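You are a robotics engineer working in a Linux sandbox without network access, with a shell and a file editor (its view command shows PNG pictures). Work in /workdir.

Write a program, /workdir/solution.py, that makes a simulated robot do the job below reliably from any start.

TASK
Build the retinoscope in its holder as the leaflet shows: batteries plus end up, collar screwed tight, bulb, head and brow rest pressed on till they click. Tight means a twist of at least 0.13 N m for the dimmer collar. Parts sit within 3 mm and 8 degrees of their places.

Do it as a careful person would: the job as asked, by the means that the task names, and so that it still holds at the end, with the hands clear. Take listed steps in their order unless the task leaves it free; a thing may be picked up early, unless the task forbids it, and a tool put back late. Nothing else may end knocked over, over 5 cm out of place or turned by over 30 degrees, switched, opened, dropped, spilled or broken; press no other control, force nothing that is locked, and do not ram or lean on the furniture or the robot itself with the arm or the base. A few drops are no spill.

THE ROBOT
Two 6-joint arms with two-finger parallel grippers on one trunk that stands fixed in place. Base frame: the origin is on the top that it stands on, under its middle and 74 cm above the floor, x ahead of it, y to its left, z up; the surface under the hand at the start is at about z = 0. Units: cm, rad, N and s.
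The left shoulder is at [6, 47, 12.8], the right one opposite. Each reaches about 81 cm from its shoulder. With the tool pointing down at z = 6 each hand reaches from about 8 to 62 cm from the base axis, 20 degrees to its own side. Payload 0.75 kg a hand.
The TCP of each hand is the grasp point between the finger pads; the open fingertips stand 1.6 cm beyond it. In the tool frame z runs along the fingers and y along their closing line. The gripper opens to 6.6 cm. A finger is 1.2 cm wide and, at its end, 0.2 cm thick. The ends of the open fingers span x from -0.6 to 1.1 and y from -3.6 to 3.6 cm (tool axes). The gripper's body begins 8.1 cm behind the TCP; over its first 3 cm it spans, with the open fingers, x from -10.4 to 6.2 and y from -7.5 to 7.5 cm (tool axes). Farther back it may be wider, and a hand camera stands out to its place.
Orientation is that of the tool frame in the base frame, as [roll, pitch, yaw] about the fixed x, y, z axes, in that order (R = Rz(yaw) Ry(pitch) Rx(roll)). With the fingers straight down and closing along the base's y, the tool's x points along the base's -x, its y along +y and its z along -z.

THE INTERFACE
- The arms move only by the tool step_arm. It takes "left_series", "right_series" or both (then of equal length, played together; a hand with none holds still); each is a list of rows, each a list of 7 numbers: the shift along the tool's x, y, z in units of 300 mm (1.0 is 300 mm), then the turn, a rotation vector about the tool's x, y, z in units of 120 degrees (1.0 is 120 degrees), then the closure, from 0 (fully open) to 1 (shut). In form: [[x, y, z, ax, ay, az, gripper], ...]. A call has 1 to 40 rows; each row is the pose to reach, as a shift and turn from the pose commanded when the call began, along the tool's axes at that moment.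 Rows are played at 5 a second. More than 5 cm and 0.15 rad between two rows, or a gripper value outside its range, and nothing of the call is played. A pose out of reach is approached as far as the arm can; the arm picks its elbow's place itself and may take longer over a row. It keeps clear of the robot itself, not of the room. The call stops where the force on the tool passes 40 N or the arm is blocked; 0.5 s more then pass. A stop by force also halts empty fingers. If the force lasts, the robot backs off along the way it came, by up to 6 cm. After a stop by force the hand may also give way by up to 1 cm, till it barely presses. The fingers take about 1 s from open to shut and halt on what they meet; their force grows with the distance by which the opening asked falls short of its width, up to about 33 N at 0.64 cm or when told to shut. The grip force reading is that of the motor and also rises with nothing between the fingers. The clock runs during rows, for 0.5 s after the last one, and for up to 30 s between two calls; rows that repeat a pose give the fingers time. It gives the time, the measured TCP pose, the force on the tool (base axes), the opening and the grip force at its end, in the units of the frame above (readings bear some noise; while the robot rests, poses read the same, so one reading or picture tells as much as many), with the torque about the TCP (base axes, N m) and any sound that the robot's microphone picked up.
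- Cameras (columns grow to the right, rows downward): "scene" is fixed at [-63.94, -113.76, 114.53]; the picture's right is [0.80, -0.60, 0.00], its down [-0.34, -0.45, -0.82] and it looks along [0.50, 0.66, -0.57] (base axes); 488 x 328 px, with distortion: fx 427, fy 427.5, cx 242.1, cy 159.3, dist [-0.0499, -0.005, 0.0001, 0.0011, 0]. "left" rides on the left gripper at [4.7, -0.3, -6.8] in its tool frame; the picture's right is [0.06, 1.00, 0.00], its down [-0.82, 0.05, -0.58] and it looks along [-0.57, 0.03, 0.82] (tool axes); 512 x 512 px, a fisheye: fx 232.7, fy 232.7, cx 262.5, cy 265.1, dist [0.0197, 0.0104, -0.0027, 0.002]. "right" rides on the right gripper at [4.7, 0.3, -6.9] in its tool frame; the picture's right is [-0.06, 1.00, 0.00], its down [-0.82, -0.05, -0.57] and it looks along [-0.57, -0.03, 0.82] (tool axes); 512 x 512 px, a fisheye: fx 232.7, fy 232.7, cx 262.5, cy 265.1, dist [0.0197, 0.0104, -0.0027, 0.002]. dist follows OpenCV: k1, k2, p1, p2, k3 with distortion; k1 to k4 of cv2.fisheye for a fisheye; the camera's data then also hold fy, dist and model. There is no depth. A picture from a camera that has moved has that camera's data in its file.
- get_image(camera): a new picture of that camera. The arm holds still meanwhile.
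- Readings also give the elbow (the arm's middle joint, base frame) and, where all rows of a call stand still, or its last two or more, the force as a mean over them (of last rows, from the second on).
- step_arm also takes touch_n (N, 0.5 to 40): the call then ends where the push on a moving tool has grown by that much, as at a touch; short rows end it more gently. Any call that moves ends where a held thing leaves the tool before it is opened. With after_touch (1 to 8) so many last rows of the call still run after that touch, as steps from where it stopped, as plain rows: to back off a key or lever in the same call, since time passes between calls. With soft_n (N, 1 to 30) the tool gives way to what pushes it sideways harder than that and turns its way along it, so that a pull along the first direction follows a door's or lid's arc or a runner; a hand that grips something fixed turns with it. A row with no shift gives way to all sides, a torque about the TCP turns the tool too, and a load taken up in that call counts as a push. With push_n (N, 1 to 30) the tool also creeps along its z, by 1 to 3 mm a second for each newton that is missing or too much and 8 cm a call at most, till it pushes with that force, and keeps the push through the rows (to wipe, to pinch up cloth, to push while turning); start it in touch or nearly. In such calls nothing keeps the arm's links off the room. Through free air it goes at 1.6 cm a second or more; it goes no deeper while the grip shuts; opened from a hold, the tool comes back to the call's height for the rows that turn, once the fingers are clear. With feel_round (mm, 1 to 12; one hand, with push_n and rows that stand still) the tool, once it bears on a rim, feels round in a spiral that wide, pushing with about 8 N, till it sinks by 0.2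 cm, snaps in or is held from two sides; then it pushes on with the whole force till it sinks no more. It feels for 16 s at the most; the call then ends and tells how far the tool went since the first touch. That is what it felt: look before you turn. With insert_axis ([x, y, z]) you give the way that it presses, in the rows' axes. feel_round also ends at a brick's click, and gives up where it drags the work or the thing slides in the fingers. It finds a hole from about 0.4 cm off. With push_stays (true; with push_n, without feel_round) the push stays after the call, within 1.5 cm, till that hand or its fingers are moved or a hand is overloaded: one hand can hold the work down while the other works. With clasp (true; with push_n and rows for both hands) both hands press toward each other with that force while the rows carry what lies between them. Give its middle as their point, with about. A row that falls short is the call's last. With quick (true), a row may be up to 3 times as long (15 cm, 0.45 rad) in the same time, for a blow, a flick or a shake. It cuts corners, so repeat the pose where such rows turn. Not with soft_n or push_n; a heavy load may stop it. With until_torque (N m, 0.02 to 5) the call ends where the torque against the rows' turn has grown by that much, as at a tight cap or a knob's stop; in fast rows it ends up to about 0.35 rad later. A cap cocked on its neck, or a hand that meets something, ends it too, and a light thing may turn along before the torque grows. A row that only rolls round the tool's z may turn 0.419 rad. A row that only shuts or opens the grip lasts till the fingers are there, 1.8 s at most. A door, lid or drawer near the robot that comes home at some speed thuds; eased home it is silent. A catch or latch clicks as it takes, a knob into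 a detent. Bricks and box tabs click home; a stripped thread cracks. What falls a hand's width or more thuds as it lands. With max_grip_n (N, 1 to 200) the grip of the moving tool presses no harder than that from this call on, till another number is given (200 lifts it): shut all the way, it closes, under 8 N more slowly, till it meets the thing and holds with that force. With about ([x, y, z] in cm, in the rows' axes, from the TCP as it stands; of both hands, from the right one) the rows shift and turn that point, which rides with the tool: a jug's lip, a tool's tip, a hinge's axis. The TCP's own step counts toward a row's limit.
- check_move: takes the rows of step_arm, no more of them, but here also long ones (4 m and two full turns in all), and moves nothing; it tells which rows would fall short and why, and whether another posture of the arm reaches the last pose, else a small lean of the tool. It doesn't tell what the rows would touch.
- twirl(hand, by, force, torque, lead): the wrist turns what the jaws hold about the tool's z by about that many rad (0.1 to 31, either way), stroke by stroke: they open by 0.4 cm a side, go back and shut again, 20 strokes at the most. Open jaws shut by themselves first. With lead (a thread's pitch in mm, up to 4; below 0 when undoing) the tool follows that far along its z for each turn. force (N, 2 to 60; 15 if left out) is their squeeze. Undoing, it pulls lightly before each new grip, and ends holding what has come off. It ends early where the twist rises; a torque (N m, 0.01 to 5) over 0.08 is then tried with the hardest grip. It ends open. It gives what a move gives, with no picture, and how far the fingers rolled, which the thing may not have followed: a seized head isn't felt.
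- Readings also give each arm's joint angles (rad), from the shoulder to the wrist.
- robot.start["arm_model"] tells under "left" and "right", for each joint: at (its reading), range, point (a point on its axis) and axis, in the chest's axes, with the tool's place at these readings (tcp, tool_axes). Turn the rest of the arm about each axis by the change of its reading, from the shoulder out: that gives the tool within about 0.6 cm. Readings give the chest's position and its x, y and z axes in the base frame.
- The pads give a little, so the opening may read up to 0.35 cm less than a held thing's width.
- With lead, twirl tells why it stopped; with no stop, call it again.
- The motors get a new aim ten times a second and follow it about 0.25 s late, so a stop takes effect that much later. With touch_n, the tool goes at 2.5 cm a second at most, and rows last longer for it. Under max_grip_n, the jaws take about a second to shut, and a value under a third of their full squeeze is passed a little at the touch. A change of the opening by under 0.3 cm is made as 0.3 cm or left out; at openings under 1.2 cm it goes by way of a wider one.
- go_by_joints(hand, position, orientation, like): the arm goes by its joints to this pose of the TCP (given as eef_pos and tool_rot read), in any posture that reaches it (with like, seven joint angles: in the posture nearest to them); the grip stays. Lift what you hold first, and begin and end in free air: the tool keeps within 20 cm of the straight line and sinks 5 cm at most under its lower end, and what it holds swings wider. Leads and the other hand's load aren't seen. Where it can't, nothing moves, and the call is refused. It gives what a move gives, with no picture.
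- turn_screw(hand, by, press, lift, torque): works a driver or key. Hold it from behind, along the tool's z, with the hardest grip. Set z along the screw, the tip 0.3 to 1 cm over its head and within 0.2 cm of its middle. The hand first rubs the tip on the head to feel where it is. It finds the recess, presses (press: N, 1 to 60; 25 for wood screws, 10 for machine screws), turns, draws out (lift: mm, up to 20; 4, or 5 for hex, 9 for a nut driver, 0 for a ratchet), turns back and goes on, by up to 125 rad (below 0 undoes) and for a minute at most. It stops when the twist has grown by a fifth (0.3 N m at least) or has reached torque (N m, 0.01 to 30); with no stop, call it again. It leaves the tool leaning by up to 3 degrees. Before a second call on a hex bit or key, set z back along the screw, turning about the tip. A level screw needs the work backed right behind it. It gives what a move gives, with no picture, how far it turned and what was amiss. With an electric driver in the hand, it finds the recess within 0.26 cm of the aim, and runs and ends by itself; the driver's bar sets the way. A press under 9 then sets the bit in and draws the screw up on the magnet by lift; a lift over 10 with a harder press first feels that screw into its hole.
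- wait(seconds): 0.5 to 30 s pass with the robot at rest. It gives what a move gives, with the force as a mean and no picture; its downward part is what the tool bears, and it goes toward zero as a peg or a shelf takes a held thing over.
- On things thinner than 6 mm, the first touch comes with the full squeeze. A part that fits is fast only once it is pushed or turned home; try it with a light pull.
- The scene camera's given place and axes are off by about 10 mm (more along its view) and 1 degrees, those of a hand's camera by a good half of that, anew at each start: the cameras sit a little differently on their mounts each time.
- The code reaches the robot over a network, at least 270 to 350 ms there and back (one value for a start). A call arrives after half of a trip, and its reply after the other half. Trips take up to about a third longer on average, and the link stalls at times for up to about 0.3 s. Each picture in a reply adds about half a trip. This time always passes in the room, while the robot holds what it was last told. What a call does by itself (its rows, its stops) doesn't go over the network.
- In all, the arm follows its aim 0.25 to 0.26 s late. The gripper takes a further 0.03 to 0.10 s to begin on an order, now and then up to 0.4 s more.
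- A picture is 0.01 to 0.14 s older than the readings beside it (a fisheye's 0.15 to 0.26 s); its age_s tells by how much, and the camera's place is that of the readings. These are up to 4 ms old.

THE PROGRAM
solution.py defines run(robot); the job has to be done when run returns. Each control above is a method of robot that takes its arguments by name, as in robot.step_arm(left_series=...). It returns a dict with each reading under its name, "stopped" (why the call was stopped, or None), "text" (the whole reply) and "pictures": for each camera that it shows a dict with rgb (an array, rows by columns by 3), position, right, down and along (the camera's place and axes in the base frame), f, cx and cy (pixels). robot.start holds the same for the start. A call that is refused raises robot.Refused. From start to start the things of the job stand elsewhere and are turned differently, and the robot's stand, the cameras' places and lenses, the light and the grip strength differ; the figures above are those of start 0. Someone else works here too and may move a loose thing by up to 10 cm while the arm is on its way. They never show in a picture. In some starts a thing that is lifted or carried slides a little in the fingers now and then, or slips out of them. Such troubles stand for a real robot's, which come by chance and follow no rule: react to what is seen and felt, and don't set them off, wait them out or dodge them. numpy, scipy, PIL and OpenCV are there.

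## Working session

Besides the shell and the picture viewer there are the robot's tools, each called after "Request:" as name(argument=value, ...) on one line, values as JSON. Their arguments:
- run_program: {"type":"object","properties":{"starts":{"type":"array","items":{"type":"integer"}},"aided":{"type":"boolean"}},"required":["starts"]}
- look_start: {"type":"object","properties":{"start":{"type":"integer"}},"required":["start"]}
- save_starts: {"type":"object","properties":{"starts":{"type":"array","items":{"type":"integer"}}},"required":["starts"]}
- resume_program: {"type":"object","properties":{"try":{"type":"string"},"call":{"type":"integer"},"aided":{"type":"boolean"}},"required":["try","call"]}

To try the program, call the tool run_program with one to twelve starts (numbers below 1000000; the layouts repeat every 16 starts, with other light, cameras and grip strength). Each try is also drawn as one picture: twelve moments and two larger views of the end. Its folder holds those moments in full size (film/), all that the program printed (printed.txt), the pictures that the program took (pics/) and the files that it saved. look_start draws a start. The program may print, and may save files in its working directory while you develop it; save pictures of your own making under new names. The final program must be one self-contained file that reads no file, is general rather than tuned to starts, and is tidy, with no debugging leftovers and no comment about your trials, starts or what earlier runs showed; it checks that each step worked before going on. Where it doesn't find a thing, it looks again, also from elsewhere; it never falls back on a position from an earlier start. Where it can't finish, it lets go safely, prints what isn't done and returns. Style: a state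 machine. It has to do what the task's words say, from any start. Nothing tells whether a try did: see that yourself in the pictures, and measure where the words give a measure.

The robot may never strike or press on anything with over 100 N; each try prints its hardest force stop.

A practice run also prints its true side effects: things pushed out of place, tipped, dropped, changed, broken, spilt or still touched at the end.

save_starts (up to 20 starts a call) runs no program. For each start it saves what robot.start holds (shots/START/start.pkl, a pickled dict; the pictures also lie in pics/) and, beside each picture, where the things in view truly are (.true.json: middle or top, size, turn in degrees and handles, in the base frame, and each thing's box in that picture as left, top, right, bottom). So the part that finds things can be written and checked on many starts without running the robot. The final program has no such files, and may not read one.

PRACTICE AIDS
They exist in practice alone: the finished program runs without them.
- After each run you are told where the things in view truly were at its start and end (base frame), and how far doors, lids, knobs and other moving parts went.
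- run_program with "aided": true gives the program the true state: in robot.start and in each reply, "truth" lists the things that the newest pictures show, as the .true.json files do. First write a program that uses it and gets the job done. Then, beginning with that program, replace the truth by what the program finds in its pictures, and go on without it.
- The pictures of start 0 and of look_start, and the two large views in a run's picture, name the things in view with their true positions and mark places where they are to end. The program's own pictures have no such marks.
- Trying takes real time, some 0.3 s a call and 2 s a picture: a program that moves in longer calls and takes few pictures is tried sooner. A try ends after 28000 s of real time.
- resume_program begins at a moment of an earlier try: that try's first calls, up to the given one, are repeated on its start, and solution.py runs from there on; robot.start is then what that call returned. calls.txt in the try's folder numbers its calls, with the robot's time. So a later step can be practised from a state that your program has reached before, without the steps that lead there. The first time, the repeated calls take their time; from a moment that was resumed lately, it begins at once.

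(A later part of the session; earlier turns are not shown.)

```bash
cd /workdir; wc -l src/*.py exp/lab4.py; ls dev exp runs | head -80
```

```text
    87 src/a_head.py
   212 src/b_shapes.py
   269 src/c_sight.py
   326 src/ca_find.py
   210 src/d_hand.py
   207 src/e_plan.py
   273 src/f_cell.py
   394 src/g_job.py
    95 exp/lab4.py
  2073 total
dev:
cal.py
common.py
cover.py
crop.py
ev.py
lay.py
layouts.py
mklay.py
par.sh
shape.py
show.py
t1.py
t10.py
t2.py
t3.py
t4.py
t5.py
t6.py
t7.py
t8.py
t9.py
tb.py
tc.py
td.py
tf.py
th.py
tl.py
tm.py
tp.py
tpall.sh
view.py
zm.py
zoom.py

exp:
arm0.py
e10.py
e11.py
e12.py
e13.py
e14.py
e15.py
e16.py
e17.py
e2.py
e3.py
e4.py
e5.py
e6.py
e7.py
e8.py
e9.py
lab.py
lab2.py
lab3.py
lab4.py

runs:
002_start1
003_start3
004_start3
005_start0
005_start1
005_start11
005_start12
005_start13
005_start2
005_start4
005_start5
005_start6
005_start7
005_start8
005_start9
006_start8
007_start3
007_start4
007_start5
007_start6
008_start3
```

```bash
cd /workdir; cat src/g_job.py
```

```text
# ---------------------------------------------------------------- the job

ORDER = ('handle', 'battery', 'battery', 'collar', 'bulb', 'sleeve', 'head', 'brow rest')
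# The height of a part's foot above the table: where it is let go, where it meets the rim, and where it is free.
SEATS = {'handle': (1.2, 3.4, 3.4), 'battery': (9.8, 12.0, 12.0), 'collar': (11.4, 12.0, 12.0), 'bulb': (13.1, 14.1, 14.1),
         'sleeve': (12.5, 14.1, 16.3), 'head': (14.2, 15.5, 16.3), 'brow rest': (20.4, 21.0, 21.0)}
# For a part that clicks: the push that a grip bears, and the height on it and the opening at which fingertips press it.
CLICKS = {'bulb': (24, 2.4, 0.0), 'head': (10, 6.8, 1.7), 'brow rest': (10, 1.8, 1.7)}
COLLAR_TIGHT, BATTERY_TOP = 11.1, 11.7
TIGHT = 0.26            # N m as read, which leaves well over 0.13 N m beyond the wrist's friction
FINGERTIP = np.array([0.36, 0, 1.6])
PATIENCE = 14           # setbacks with one part before the job is given up


class Job(Cell):
    """The state machine: each state does its work, checks it, and returns the next state."""

    def __init__(self, robot):
        super().__init__(robot)
        self.todo, self.setbacks, self.surveys = list(ORDER), 0, 0
        self.part = self.leg = self.goal = None
        self.mounted = False    # whether the part was last known to be on the instrument

    @property
    def kind(self):
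        return self.todo[0]

    @property
    def hand(self):
        return self.leg.hand

    def work(self):
        state = self.search
        while state and self.setbacks < PATIENCE:
            try:
                state = state()
            except (Trouble, self.robot.Refused) as trouble:
                state = self.setback(trouble, self.recover)

    def setback(self, why, state):
        print(f'{self.kind}: {why}')
        self.setbacks += 1
        return state

    # States that find and fetch a part.

    def search(self):
        views = self.survey(stray=min(self.surveys, 1.5))
        self.surveys += 1
        self.find_parts(views, self.todo)
        if any(b.kind == self.kind for b in self.loose):
            self.mounted = False
            return self.locate
        return self.setback('not seen on the table', self.check if self.mounted else self.search)

    def locate(self):
        candidates = [b for b in self.loose if b.kind == self.kind]
        if not candidates:
            return self.search
        self.part = candidates[self.setbacks // 3 % len(candidates)] if self.part not in candidates or self.setbacks > 2 else self.part
        before = self.part.centre
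        views = self.inspect(self.part)
        if views is None:
            return self.setback('not where it was', self.search)
        if self.surveys < 2 and self.missing(views, [b for b in self.loose if b is not self.part]):
            return self.setback('another part has been moved', self.search)
        return self.locate if np.linalg.norm(self.part.centre - before) > 4 and self.part.share < 0.3 else self.pick

    def pick(self):
        part = self.part
        self.leg = self.choose_leg()
        hand, leg = self.hand, self.leg
        self.travel(hand, part.T @ leg.grasp @ pose([0, 0, -HOVER]))
        hand.grip(leg.width + leg.play)
        before = part.T
        view = self.look(hand, [part], [loose([part], (0.3, 0.3, 0.02), (0.5, 0.5, 4))])
        if share_of(part, [view]) < 0.12 or gap(before, part.T)[0] > 1:
            part.T = before
            return self.setback('not where it was', self.check if self.mounted else self.locate)
        if self.surveys < 2 and self.missing([view], [b for b in self.loose if b is not part]):
            return self.setback('another part has been moved', self.search)
        T = part.T @ leg.grasp
        hand.approach(T @ pose([0, 0, -0.8]), -T[:3, 2], [0, 0, 1.0], min(0.12, leg.play / 8))
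        if hand.glide(T)['stopped'] or gap(hand.T, T)[0] > 0.6:
            raise Trouble('the fingers did not get round it')
        hand.grip(0, rest=5)
        hand.load, hand.hold = part, self.pinched(inv(hand.T) @ part.T)
        self.hold_on()
        self.mounted = False
        lift = SEATS[self.kind][2] + 1.5 - part.T[2, 3] if part.T[2, 3] > 9 else 0
        hand.move(shifted(hand.T, 2.2 * EZ), 0.6, rest=0)
        hand.move(shifted(hand.T, max(2.0, lift - 2.2) * EZ), 1.2)
        return self.carry

    def carry(self):
        hand, part = self.hand, self.part
        for arrived in (False, True, True):
            self.hold_on()
            view = self.look_at_stack(hand) if arrived else self.look(hand)
            if share_of(part, [view]) < 0.06:
                raise Trouble('not seen between the fingers')
            distance, twist = min(gap(inv(self.leg.grasp), T) for T in twins(part.kind, hand.hold, 72))
            if distance > 0.35 or twist > 7:
                self.leg = self.choose_leg()
            elif arrived:
                break
            height = SEATS[self.kind][2] - SEATS[self.kind][0] + 2.0 if self.leg.final else 3.0
            self.travel(hand, shifted(self.leg.goal, height * EZ) @ self.leg.grasp)
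        return self.insert if self.leg.final else self.set_down

    def set_down(self):
        hand, part = self.hand, self.part
        goal = self.as_held(self.leg.goal)
        hand.approach(shifted(goal, 0.5 * EZ) @ inv(hand.hold), EZ, hand.hold[:3, 3], 0.3)
        hand.glide(shifted(goal, -0.15 * EZ) @ inv(hand.hold), 0.15)
        self.release()
        part.T = goal
        return self.locate

    # States that put it in its place.

    def insert(self):
        hand, part = self.hand, self.part
        home, rim, free = SEATS[self.kind]
        hand.clicked = False
        for twist in (0, 0, 7, -7, 16, -16, 25, -25) if self.kind == 'handle' else (0, 0, 0):
            self.goal = self.aimed(twist)

            def at_height(z):
                return shifted(self.goal, (z - home) * EZ) @ inv(hand.hold)

            hand.approach(at_height(free + 0.45), EZ, hand.hold[:3, 3])
            self.hold_on()
            self.mounted = True
            if free > rim:
                hand.glide(at_height(rim + 0.45), 0.3)
            hand.glide(at_height(rim - 0.45), 0.15)
            hand.nudge(push_n=6, feel_round=4)
            self.hold_on()
            self.look_at_stack(hand)
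            if hand.clicked or part.T[2, 3] < rim - min(1.0, 0.45 * (rim - home)):
                if self.kind in CLICKS:
                    self.push_home(hand, hand.hold[:3, 3], CLICKS[self.kind][0])
                self.release()
                return self.check
            hand.relax()
            hand.move(shifted(hand.T, (free + 2 - part.T[2, 3]) * EZ), 0.7)
            self.hold_on()
            self.mounted = False
            self.look_at_stack(hand)
        raise Trouble('it does not go in')

    def check(self):
        """See where the part has ended up on the instrument."""
        part, (home, rim, _) = self.part, SEATS[self.kind]
        self.loose += [part] * (part not in self.loose)
        part.T = self.goal
        views = self.look_round(part)
        share = self.find_mounted(part, views)
        height, tilt = part.T[2, 3], angle(part.axis, EZ)
        aside = np.linalg.norm(part.T[:2, 3] - self.holder.T[:2, 3])
        if self.kind == 'battery' and (share < 0.2 or height + 5 < BATTERY_TOP + 0.5):
            return self.count_batteries(views)
        if share < 0.14:
            return self.setback('not seen on the instrument', self.search)
        if self.kind == 'battery' or height > home + 0.55 * (rim - home) or tilt > 9 or aside > 0.7:
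            return self.setback('not in its place', self.pick)
        if self.kind in CLICKS and not any(hand.clicked for hand in self.hands):
            return self.press
        return self.screw if self.kind == 'collar' else self.advance

    def count_batteries(self, views):
        self.loose.remove(self.part)
        if self.battery_shows(views):
            self.todo = [kind for kind in self.todo if kind != 'battery']
        elif self.todo[1] == 'battery':
            self.todo.pop(0)
        else:
            return self.setback('the handle is not full', self.search)
        return self.begin()

    def screw(self):
        collar = self.part
        hand, R = self.from_above(collar.T[:3, 3] + 1.2 * EZ, range(0, 360, 10), leans=(0,), roll=-1.7)
        self.travel(hand, pose(collar.T[:3, 3] + 7 * EZ, R))
        hand.grip(5.2)
        self.look_at_stack(hand, collar)
        T, tight = pose(collar.T[:3, 3] + 1.1 * EZ, R), False
        for stroke in range(12):
            if stroke == 0 or gap(hand.T, T)[0] > 0.25:
                hand.approach(T, EZ, np.zeros(3), 0.1)
            hand.grip(0, 8, rest=5)
            if abs(hand.width - 3.65) > 0.4:
                raise Trouble('the fingers missed the collar')
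            tight = hand.roll(3.4, 0.15, until_torque=0.07)['stopped'] and self.wring(hand)
            hand.grip(5.2, rest=3)
            if tight:
                break
            hand.roll(hand.joints(T)[5] - hand.q[5], 0.4)
        hand.move(shifted(hand.T, 6 * EZ))
        if not tight:
            return self.setback('it does not get tight', self.pick)
        collar.T[2, 3] = COLLAR_TIGHT
        return self.advance

    def press(self):
        part, (_, height, opening) = self.part, CLICKS[self.kind]
        headings = heading_of(part.T[:3, 1]) + np.arange(0, 360, 180 if part.kind in FOLDS else 15)
        hand, R = self.from_above(carry(part.T, height * EZ) + 1.6 * EZ, headings, leans=(0, 8, -8, 16, -16, 25, -25))
        tip = FINGERTIP - 0.53 * EX * np.sign(np.round(R[2, 0], 2))

        def over(gap_left):
            return pose(carry(part.T, height * EZ) + gap_left * EZ - R @ tip, R)

        self.travel(hand, over(4.5))
        hand.grip(opening or 1.6)
        self.look_at_stack(hand, part)
        hand.approach(over(0.45), EZ, tip)
        if not opening:
            hand.glide(over(0.2), 0.15)
            hand.grip(0, 8, rest=4)
        hand.glide(over(-0.3), 0.15)
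        hand.clicked = False
        self.push_home(hand, tip, 36, shove=self.setbacks > 0)
        hand.grip(1.7)
        hand.move(shifted(hand.T, 4.5 * EZ), 0.8)
        return self.check if hand.clicked else self.setback('no click', self.check)

    def advance(self):
        self.loose.remove(self.part)
        self.stack.append(self.part)
        self.todo.pop(0)
        return self.begin()

    def begin(self):
        self.setbacks, self.surveys, self.mounted = 0, 0, False
        for hand in self.hands:
            hand.clicked = False
        return self.locate if self.todo else None

    def recover(self):
        """Get the hands free: lay down what is still held, let go and draw back."""
        for hand in self.hands:
            hand.relax()
            if hand.load and self.holds(hand):
                hand.move(shifted(hand.T, 3 * EZ), 0.8)
                leg = plan([hand], hand.load, np.zeros((0, 4, 4)), 1, self.without(hand.load))
                if leg and self.holds(hand):
                    self.leg, self.mounted = leg, False
                    self.travel(hand, shifted(leg.goal, 3 * EZ) @ leg.grasp)
                    return self.set_down
            if hand.T[2, 3] < 12 or hand.load or hand.closure > 0:
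                hand.load = None
                hand.grip(min(hand.width + 1.2, OPEN), rest=3)
                hand.move(shifted(hand.T, 5 * EZ), 0.8)
        return self.check if self.mounted else self.search

    def leave(self):
        """Let go, take the hands away, and tell what is not done."""
        for hand in self.hands:
            try:
                if hand.load:
                    self.release()
                self.travel(hand, PARKS[hand.name])
                hand.grip(OPEN)
            except (Trouble, self.robot.Refused) as trouble:
                print(trouble)
        print('Not done: ' + ', '.join(self.todo) if self.todo else 'The retinoscope is built.')

    # What the states share.

    def choose_leg(self):
        home, _, free = SEATS[self.kind]
        facing = self.stack[-1] if self.kind == 'brow rest' else self.holder
        goal = pose([*self.holder.T[:2, 3], home], about(EZ, heading_of(facing.T[:3, 0])))
        leg = plan(self.hands, self.part, twins(self.kind, goal), free - home, self.without(self.part))
        if leg is None:
            raise Trouble('no way to take it')
        return leg

    def pinched(self, hold):
        """The part's pose in the tool, once the pads have centred it and turned it square to them."""
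        part = self.part
        if part.kind in ('head', 'brow rest'):
            normal = max((sign * hold[:3, k] for sign in (1, -1) for k in (0, 1)), key=lambda n: n[1])
            R = swing(normal, EY)
        else:
            R = swing(hold[:3, 2], hold[:3, 2] * [1, 0, 1])
        hold = turned(hold, R, FINGERTIP / 2)
        return shifted(hold, -EY * carry(hold, part.middle)[1])

    def holds(self, hand):
        return -0.5 < hand.width - self.leg.width < 0.35

    def hold_on(self):
        if not self.holds(self.hand):
            raise Trouble('not held as it should be')

    def as_held(self, goal):
        """The goal, turned about its axis so that the hand comes to it as planned."""
        if self.kind in ('head', 'brow rest'):
            return goal
        tool = (goal @ self.leg.grasp)[:3, :3]
        return min(twins(self.kind, goal, 360), key=lambda T: abs(T[:3, :3] @ self.hand.hold[:3, :3].T - tool).sum())

    def aimed(self, twist):
        """The goal on the axis of the instrument as last seen."""
        goal = self.as_held(self.leg.goal)
        R = about(EZ, twist) @ goal[:3, :3]
        if self.kind == 'brow rest':
            R = about(EZ, wrap(heading_of(self.stack[-1].T[:3, 0]) - heading_of(R[:, 0]), 180)) @ R
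        if not self.stack:
            return pose(goal[:3, 3], R)
        handle = self.stack[0]
        return pose(handle.T[:3, 3] + handle.axis * (SEATS[self.kind][0] - handle.T[2, 3]), R)

    def look_at_stack(self, hand, top=None):
        """Look at the instrument, which may lean a little in the holder; top is a part that sits on it."""
        parts = self.stack + [top] * bool(top)
        for part in parts:
            part.T = pose([*self.holder.T[:2, 3], part.T[2, 3]], swing(part.axis, EZ) @ part.T[:3, :3])
        beliefs = [loose(parts, (0.02, 0.02, 0.01), (0.6, 0.6, 1), parts[0].T[:3, 3])] if parts else []
        return self.look(hand, parts[::-1], beliefs)

    def find_mounted(self, part, views):
        """Fit the part to the views, at or above its goal; tells the share of its edges that show."""
        scene, tries = self.scene, []
        for rise in np.arange(-1.8 * (part.kind == 'battery'), SEATS[part.kind][2] - SEATS[part.kind][0] + 1, 0.3):
            part.T = shifted(self.goal, rise * EZ)
            tries.append((sum(promise(view, part, scene, 4) for view in views), part.T))
        part.T = max(tries, key=lambda t: t[0])[1]
        return support(fit(views, [part], scene, [loose([part], 0.25, 4)], (8, 4, 2)))[1]

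    def battery_shows(self, views):
        """Whether a battery's bright top fills the handle's mouth."""
        points = layer(np.vstack([circle(r) for r in (0.4, 0.6, 0.8)]) + self.holder.T[:2, 3], BATTERY_TOP)
        self.light = [np.percentile(view.sample(view.rgb, view.project(points)[None]).mean(-1), 30) for view in views]
        return min(self.light) > 95

    def from_above(self, point, headings, leans, roll=None):
        """The hand and the axes of its tool that come down on the point with most ease."""
        options = []
        for hand, heading, lean in itertools.product(self.hands, headings, leans):
            T = pose(point, tool_axes(heading, lean))
            cost = hand.strain(T) + hand.strain(shifted(T, 5 * EZ)) + abs(lean) / 6
            options.append((cost + (0 if roll is None else 3 * abs(hand.solve(T)[5] - roll)), hand, T))
        for cost, hand, T in sorted(options, key=lambda option: option[0]):
            if np.isfinite(cost) and self.free(hand, shifted(T, 6 * EZ), 1.5):
                return hand, T[:3, :3]
        raise Trouble('no hand reaches it from above')

    def wring(self, hand):
        """Turn on with the hardest grip, in small steps; tells whether the twist got to be tight."""
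        hand.grip(0, rest=5)
        for _ in range(30):
            hand.roll(0.02, 0.02)
            if hand.torque[2] > TIGHT:
                return True
        return False

    def push_home(self, hand, point, most, shove=False):
        """Push that point of the tool down the holder's axis, ever harder, till it clicks or slides; then ease off."""
        R, height = hand.T[:3, :3], carry(hand.T, point)[2]
        for _ in range(16):
            now = carry(hand.T, point)
            if hand.clicked or now[2] < height - 0.8:
                break
            T = turned(hand.T, turn(0.6 * turn_vector(R @ hand.T[:3, :3].T)), now)
            T = shifted(T, 0.6 * (self.holder.T[:3, 3] - now) * [1, 1, 0])
            if hand.force[2] > most:
                if shove:
                    hand.bear(T, point, 18, rows=2)
                break
            if hand.bear(T, point, 4)['stopped']:
                break
        hand.relax()

    def release(self):
        """Open, and rise till the fingertips are above the part."""
        hand, part = self.hand, self.part
        hand.relax()
        hand.load = None
        hand.grip(hand.width + self.leg.play + 0.2, rest=3)
        rise = carry(part.T, part.corners)[:, 2].max() - carry(hand.T, FINGERTIP)[2] + 2.0
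        hand.move(shifted(hand.T, 1.5 * EZ), 0.7, rest=0)
        hand.move(shifted(hand.T, max(rise - 1.5, 2.5) * EZ), 1.5)


def run(robot):
    job = Job(robot)
    job.work()
    job.leave()
```

```bash
cd /workdir; cat src/a_head.py src/b_shapes.py
```

```text
import itertools

import numpy as np
import cv2
from scipy.spatial import ConvexHull
from scipy.spatial.transform import Rotation

EX, EY, EZ = np.eye(3)


# ---------------------------------------------------------------- geometry

def unit(v):
    v = np.asarray(v, float)
    return v / (np.linalg.norm(v, axis=-1, keepdims=True) + 1e-12)


def cross(a, b):
    return a[..., [1, 2, 0]] * b[..., [2, 0, 1]] - a[..., [2, 0, 1]] * b[..., [1, 2, 0]]


def turn(vector):
    return cv2.Rodrigues(np.array(vector, float))[0]


def turn_vector(R):
    return Rotation.from_matrix(R).as_rotvec()


def about(axis, degrees):
    return turn(unit(axis) * np.radians(degrees))


def angle(a, b):
    return np.degrees(np.arccos(np.clip(unit(a) @ unit(b), -1, 1)))


def heading_of(v):
    return np.degrees(np.arctan2(v[1], v[0]))


def wrap(degrees, period=360):
    return (degrees + period / 2) % period - period / 2


def swing(a, b):
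    """The shortest rotation that takes direction a to direction b."""
    return about(cross(a, b) + 1e-9 * EX, angle(a, b))


def pose(p=(0, 0, 0), R=np.eye(3)):
    T = np.eye(4)
    T[:3, :3], T[:3, 3] = R, p
    return T


def inv(T):
    return pose(-T[:3, :3].T @ T[:3, 3], T[:3, :3].T)


def carry(T, points):
    return np.asarray(points) @ T[:3, :3].T + T[:3, 3]


def shifted(T, d):
    return pose(T[:3, 3] + d, T[:3, :3])


def turned(T, R, point):
    """T turned by R about a point."""
    return pose(point + R @ (T[:3, 3] - point), R @ T[:3, :3])


def gap(A, B):
    """Distance (cm) and angle (degrees) between two poses."""
    return (np.linalg.norm(A[:3, 3] - B[:3, 3]),
            np.degrees(np.linalg.norm(turn_vector(A[:3, :3].T @ B[:3, :3]))))


def blend(A, B, s):
    w = turn_vector(A[:3, :3].T @ B[:3, :3])
    return pose(A[:3, 3] + s * (B[:3, 3] - A[:3, 3]), A[:3, :3] @ turn(s * w))


def tool_axes(heading, lean=0.0):
    """Fingers down, the camera looking toward heading, the fingers leaning that way."""
    return about(EZ, heading) @ about(EY, 180 - lean)


# ---------------------------------------------------------------- shapes

def circle(r, n=28):
    a = (np.arange(n) + 0.5) * 2 * np.pi / n
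    return r * (1 + (np.pi / n) ** 2 / 3) * np.c_[np.cos(a), np.sin(a)]


def hexagon(flats):
    a = np.radians(30 + 60 * np.arange(6))
    return flats / np.sqrt(3) * np.c_[np.cos(a), np.sin(a)]


def oblong(w, d, r=0.0, r_left=None):
    """A rectangle with rounded corners; those at -x may have a radius of their own."""
    points = []
    for k, (sx, sy) in enumerate(((1, 1), (-1, 1), (-1, -1), (1, -1))):
        c = r if sx > 0 or r_left is None else r_left
        a = np.radians(90 * k + np.linspace(0, 90, 5 if c else 1))
        points.append(np.c_[sx * (w / 2 - c) + c * np.cos(a), sy * (d / 2 - c) + c * np.sin(a)])
    return np.vstack(points)


def layer(outline, z):
    return np.c_[outline, np.full(len(outline), float(z))]


def prism(outline, z0, z1):
    return np.vstack([layer(outline, z0), layer(outline, z1)])


def disc(r, z0, z1):
    return prism(circle(r, 28 if r > 0.7 else 16), z0, z1)


class Solid:
    """A convex piece of a thing, with the paint of its faces and points along its edges."""

    def __init__(self, points, paint, top=None, spacing=0.3, exact=True):
        self.exact = exact
        hull = ConvexHull(points)
        self.corners, self.triangles = hull.points[hull.vertices], hull.points[hull.simplices]
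        planes, face = np.unique(hull.equations.round(5), axis=0, return_inverse=True)
        self.normals, self.offsets, self.faces = planes[:, :3], -planes[:, 3], face
        self.paints = np.array([PAINT[top if top and n[2] > 0.95 else paint] for n in self.normals])
        self.middle = self.corners.mean(0)
        self.radius = np.linalg.norm(self.corners - self.middle, axis=1).max()
        edges = []
        for i, (corners, others) in enumerate(zip(hull.simplices, hull.neighbors)):
            for k, j in enumerate(others):
                if i < j and self.normals[face[i]] @ self.normals[face[j]] < 0.9999:
                    a, b = hull.points[np.delete(corners, k)]
                    length = np.linalg.norm(b - a)
                    n = max(1, round(length / spacing))
                    edges += [np.r_[a + (b - a) * (m + 0.5) / n, unit(b - a), length / n, face[i], face[j]]
                              for m in range(n) if length > 0.04]
        edges = np.array(edges)
        self.points, self.tangents, self.lengths = edges[:, :3], edges[:, 3:6], edges[:, 6]
        self.sides = edges[:, 7:].astype(int)
        self.painted = self.paints[self.sides[:, 0]] != self.paints[self.sides[:, 1]]

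    def outline(self, eye):
        """Which edge points can show as edges from eye."""
        front = (self.normals @ eye > self.offsets)[self.sides]
        return (front[:, 0] != front[:, 1]) | (front[:, 0] & self.painted)

    def cast(self, eye, rays):
        """The rays that hit, how far along, and the paint there."""
        to = self.middle - eye
        near = np.flatnonzero((rays @ to) ** 2 > to @ to - self.radius ** 2)
        rate = rays[near] @ self.normals.T
        t = (self.offsets - self.normals @ eye) / np.where(abs(rate) < 1e-9, 1e-9, rate)
        entry = np.where(rate <= -1e-9, t, -np.inf)
        face, t_in = entry.argmax(1), entry.max(1)
        hit = (t_in < np.where(rate > -1e-9, t, np.inf).min(1)) & (t_in > 0)
        return near[hit], t_in[hit], self.paints[face[hit]]

    def distance(self, points):
        """About how far the points lie outside."""
        return (points @ self.normals.T - self.offsets).max(-1)

    def skin(self, spacing):
        """Points all over the surface."""
        n = int(3 * self.radius / spacing) + 2
        shares = np.array([(i, j, n - i - j) for i in range(n + 1) for j in range(n + 1 - i)]) / n
        points = np.vstack([self.corners, (shares @ self.triangles).reshape(-1, 3)])
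        return np.vstack([self.corners, points[np.unique(np.round(points / spacing), axis=0, return_index=True)[1]]])


class Body:
    """A rigid thing: its solids and where it is believed to be."""

    def __init__(self, kind, T=None, solids=None):
        self.kind, self.T = kind, T
        self.solids = SHAPES[kind] if solids is None else solids
        self.corners = np.vstack([s.corners for s in self.solids])
        self.middle = (self.corners.min(0) + self.corners.max(0)) / 2
        self.radius = np.linalg.norm(self.corners - self.middle, axis=1).max()

    @property
    def centre(self):
        return carry(self.T, self.middle)

    @property
    def axis(self):
        return self.T[:3, 2]

    def distance(self, points, within=3.0):
        """How far the points lie outside, as far as that is less than within."""
        distance = np.full(len(points), float(within))
        near = np.flatnonzero(((points - self.centre) ** 2).sum(1) < (self.radius + within) ** 2)
        local = carry(inv(self.T), points[near])
        for s in self.solids:
            close = ((local > s.corners.min(0) - within) & (local < s.corners.max(0) + within)).all(1)
            distance[near[close]] = np.minimum(distance[near[close]], s.distance(local[close]))
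        return distance


# The span of each paint in log brightness, log red/green and log blue/green, against the table's colour.
COLOURS = {
    'room': [(-3.0, 1.0), (-2.0, 2.0), (-2.0, 2.0)],
    'table': [(-0.9, 0.3), (-0.025, 0.015), (-0.02, 0.015)],
    'wood': [(-0.7, 0.45), (0.10, 0.2), (-0.33, -0.16)],
    'rim': [(-1.5, -0.4), (0.05, 0.2), (-0.38, -0.1)],
    'teal': [(-1.1, -0.2), (-0.4, -0.14), (0.10, 0.22)],
    'slate': [(-1.8, -0.7), (-0.5, -0.25), (0.13, 0.25)],
    'hole': [(-3.0, -1.1), (-0.35, 0.1), (-0.1, 0.3)],
    'chrome': [(-2.2, 0.7), (-0.02, 0.17), (-0.26, 0.08)],
    'green': [(-2.0, -0.1), (-0.9, -0.25), (-0.65, -0.15)],
    'yellow': [(-1.2, 0.3), (0.18, 0.42), (-1.4, -0.55)],
    'white': [(-0.5, 0.7), (0.02, 0.09), (-0.04, 0.04)],
    'blue': [(-2.0, 0.0), (-0.7, -0.15), (0.35, 0.85)],
    'red': [(-1.4, 0.0), (0.42, 1.2), (-0.25, 0.05)],
    'black': [(-2.7, -0.75), (-0.02, 0.09), (-0.08, 0.08)],
    'brass': [(-1.2, 0.35), (0.16, 0.42), (-1.1, -0.45)],
    'glass': [(-0.3, 0.4), (0.05, 0.15), (-0.25, -0.05)],
    'grey': [(-0.9, 0.25), (0.0, 0.04), (0.035, 0.09)],
    'steel': [(-0.9, 0.4), (0.01, 0.06), (-0.02, 0.05)],
    'hand': [(-3.0, -0.8), (-0.1, 0.15), (-0.15, 0.15)],
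}
PAINT = {name: i for i, name in enumerate(COLOURS)}
SPANS = np.array(list(COLOURS.values()), np.float32)
DARK = SPANS[:, 0, 1] < -0.6


def on_face(points, y, z):
    """Points made along z, set on the face that looks along y."""
    return np.c_[points[:, 0], y + np.sign(y) * points[:, 2], z + points[:, 1]]


def at(points, x, y):
    return points + [x, y, 0]


def softened(w, d, r, r_left, z0, z1, bevel):
    return np.vstack([prism(oblong(w - 2 * inset, d - 2 * inset, r - inset, r_left - inset), z0 + rise, z1 - rise)
                      for inset, rise in bevel * np.array([(1, 0), (0.3, 0.3), (0, 1)])])


def seat_ring(r, x, y):
    return [Solid(at(disc(r + 0.29, 0.8, 1.15), x, y), 'steel'), Solid(at(disc(r, 1.15, 1.155), x, y), 'wood')]


SHAPES = {
    'holder': [Solid(prism(oblong(11.97, 10.97, 1.2), 0.05, 1.05), 'slate', 'teal', 0.5),
               Solid(disc(2.72, 1.05, 3.4), 'slate', 'teal'),
               Solid(prism(hexagon(3.27), 3.4, 3.405), 'hole')],
    'board': [Solid(prism(oblong(19, 19, 1.0), 0, 0.8), 'rim', 'wood', 0.6),
              *seat_ring(1.95, -6, 6), *seat_ring(1.4, 0, 0), *seat_ring(1.4, 6, 0),
              Solid(at(disc(0.8, 0.8, 1.6), -6, 0), 'steel'), Solid(at(disc(0.73, 0.8, 1.7), -6, -6), 'steel'),
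              Solid(at(disc(0.55, 0.8, 2.8), 6, 6), 'steel'),
              Solid(at(prism(oblong(1.6, 1.0), 0.8, 1.4), 5.5, -6), 'steel')],
    'handle': [Solid(prism(hexagon(3.18), 0, 2.1), 'chrome', spacing=0.15), Solid(disc(1.6, 2.1, 9.8), 'chrome'),
               Solid(disc(1.55, 9.8, 10.8), 'chrome'), Solid(disc(1.38, 10.8, 10.805), 'hole')],
    'battery': [Solid(disc(1.3, 0.06, 3.4), 'green'), Solid(disc(1.29, 3.4, 4.8), 'yellow', 'white'),
                Solid(disc(1.25, 0, 0.06), 'white'), Solid(disc(0.3, 4.8, 5.0), 'white')],
    'collar': [Solid(disc(1.92, 0, 0.9), 'black'), Solid(disc(1.92, 0.9, 1.2), 'red'),
               Solid(np.vstack([disc(1.6, 1.2, 1.3), layer(circle(0.85), 1.45)]), 'chrome'),
               Solid(disc(0.85, 1.45, 3.0), 'chrome'), Solid(disc(1.6, -0.005, 0), 'red', exact=False)],
    'bulb': [Solid(disc(0.33, 0, 1.0), 'brass'), Solid(disc(0.58, 1.0, 2.4), 'brass'),
             Solid(np.vstack([disc(0.35, 2.4, 2.9), layer(circle(0.17, 16), 3.2)]), 'glass')],
    'sleeve': [Solid(disc(1.4, 0, 3.0), 'blue'), Solid(disc(1.0, 3.0, 3.005), 'hole'), Solid(disc(1.0, -0.005, 0), 'hole')],
    'head': [Solid(disc(0.89, 0, 1.45), 'chrome'), Solid(disc(1.22, 1.45, 2.5), 'black'),
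             Solid(prism(oblong(3.0, 2.36, 0.6), 2.5, 6.1), 'black'),
             Solid(prism(oblong(2.8, 2.18, 0.6), 6.1, 6.8), 'black'), Solid(prism(oblong(1.2, 0.6), 6.8, 6.805), 'hole'),
             Solid(on_face(disc(0.5, 0, 0.05), 1.2, 4.9), 'chrome'),
             Solid(on_face(disc(1.0, 0, 0.1), -1.2, 4.9), 'chrome')],
    'brow rest': [Solid(prism(oblong(1.1, 0.55), 0, 0.6), 'steel'),
                  Solid(softened(4.38, 1.41, 0.69, 0.36, 0.6, 1.8, 0.22), 'grey')],
}


def block(x, y, z):
    return np.array([[a, b, c] for a in x for b in y for c in z], float)


# In the tool frame; a finger's y counts from its pad.
FINGER_TIP = np.vstack([block((-0.17, 0.89), (0, 0.02), (1.6,)), block((-1.52, 1.82), (0.28, 1.97), (-3,))])
FINGER_ROOT = np.vstack([FINGER_TIP[4:], block((-2.3, 2.4), (0.35, 2.8), (-4.8,)), block((-2.3, 2.4), (0.35, 3.0), (-8.1,))])
FINGERS = {side: [Solid(FINGER_TIP * [1, side, 1], 'hand', spacing=0.15), Solid(FINGER_ROOT * [1, side, 1], 'hand', exact=False)]
           for side in (1, -1)}
PALM = [Solid(block((-2.4, 2.4), (-7.5, 7.5), (-11.5, -8.1)), 'hand'),
        Solid(block((-3.2, 3.2), (-3.6, 3.6), (-23.0, -11.5)), 'hand'),
        Solid(np.vstack([block((-10.4, -6.5), (-2.3, 2.3), (-13.0, -10.3)), block((-8.2,), (-2.3, 2.3), (-8.6,)),
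                         block((-3.0,), (-2.3, 2.3), (-14.5, -12.0))]), 'hand')]
LENS_BLOCK = Solid(block((2.4, 6.2), (-1.2, 1.2), (-9.5, -6.8)), 'hand')
SHAPES['mast'] = [Solid(disc(4.5, 0, 5.0), 'hand'),
                  Solid(np.vstack([layer(circle(3.5, 12), 5.0), layer(circle(3.5, 12), 11.0)]), 'hand'),
                  Solid(np.vstack([layer(circle(1.8, 12), 10.0), at(layer(circle(1.8, 12), 60.0), -18, 0)]), 'hand')]
SHAPES['leaflet'] = [Solid(np.vstack([block((39.5, 70), (0,), (0,)), block((34.5, 70), (y,), (0,)), block((57, 70), (0,), (27,)),
                                      block((52, 70), (y,), (27,))]), 'room', spacing=9) for y in (-28, 28)]
```

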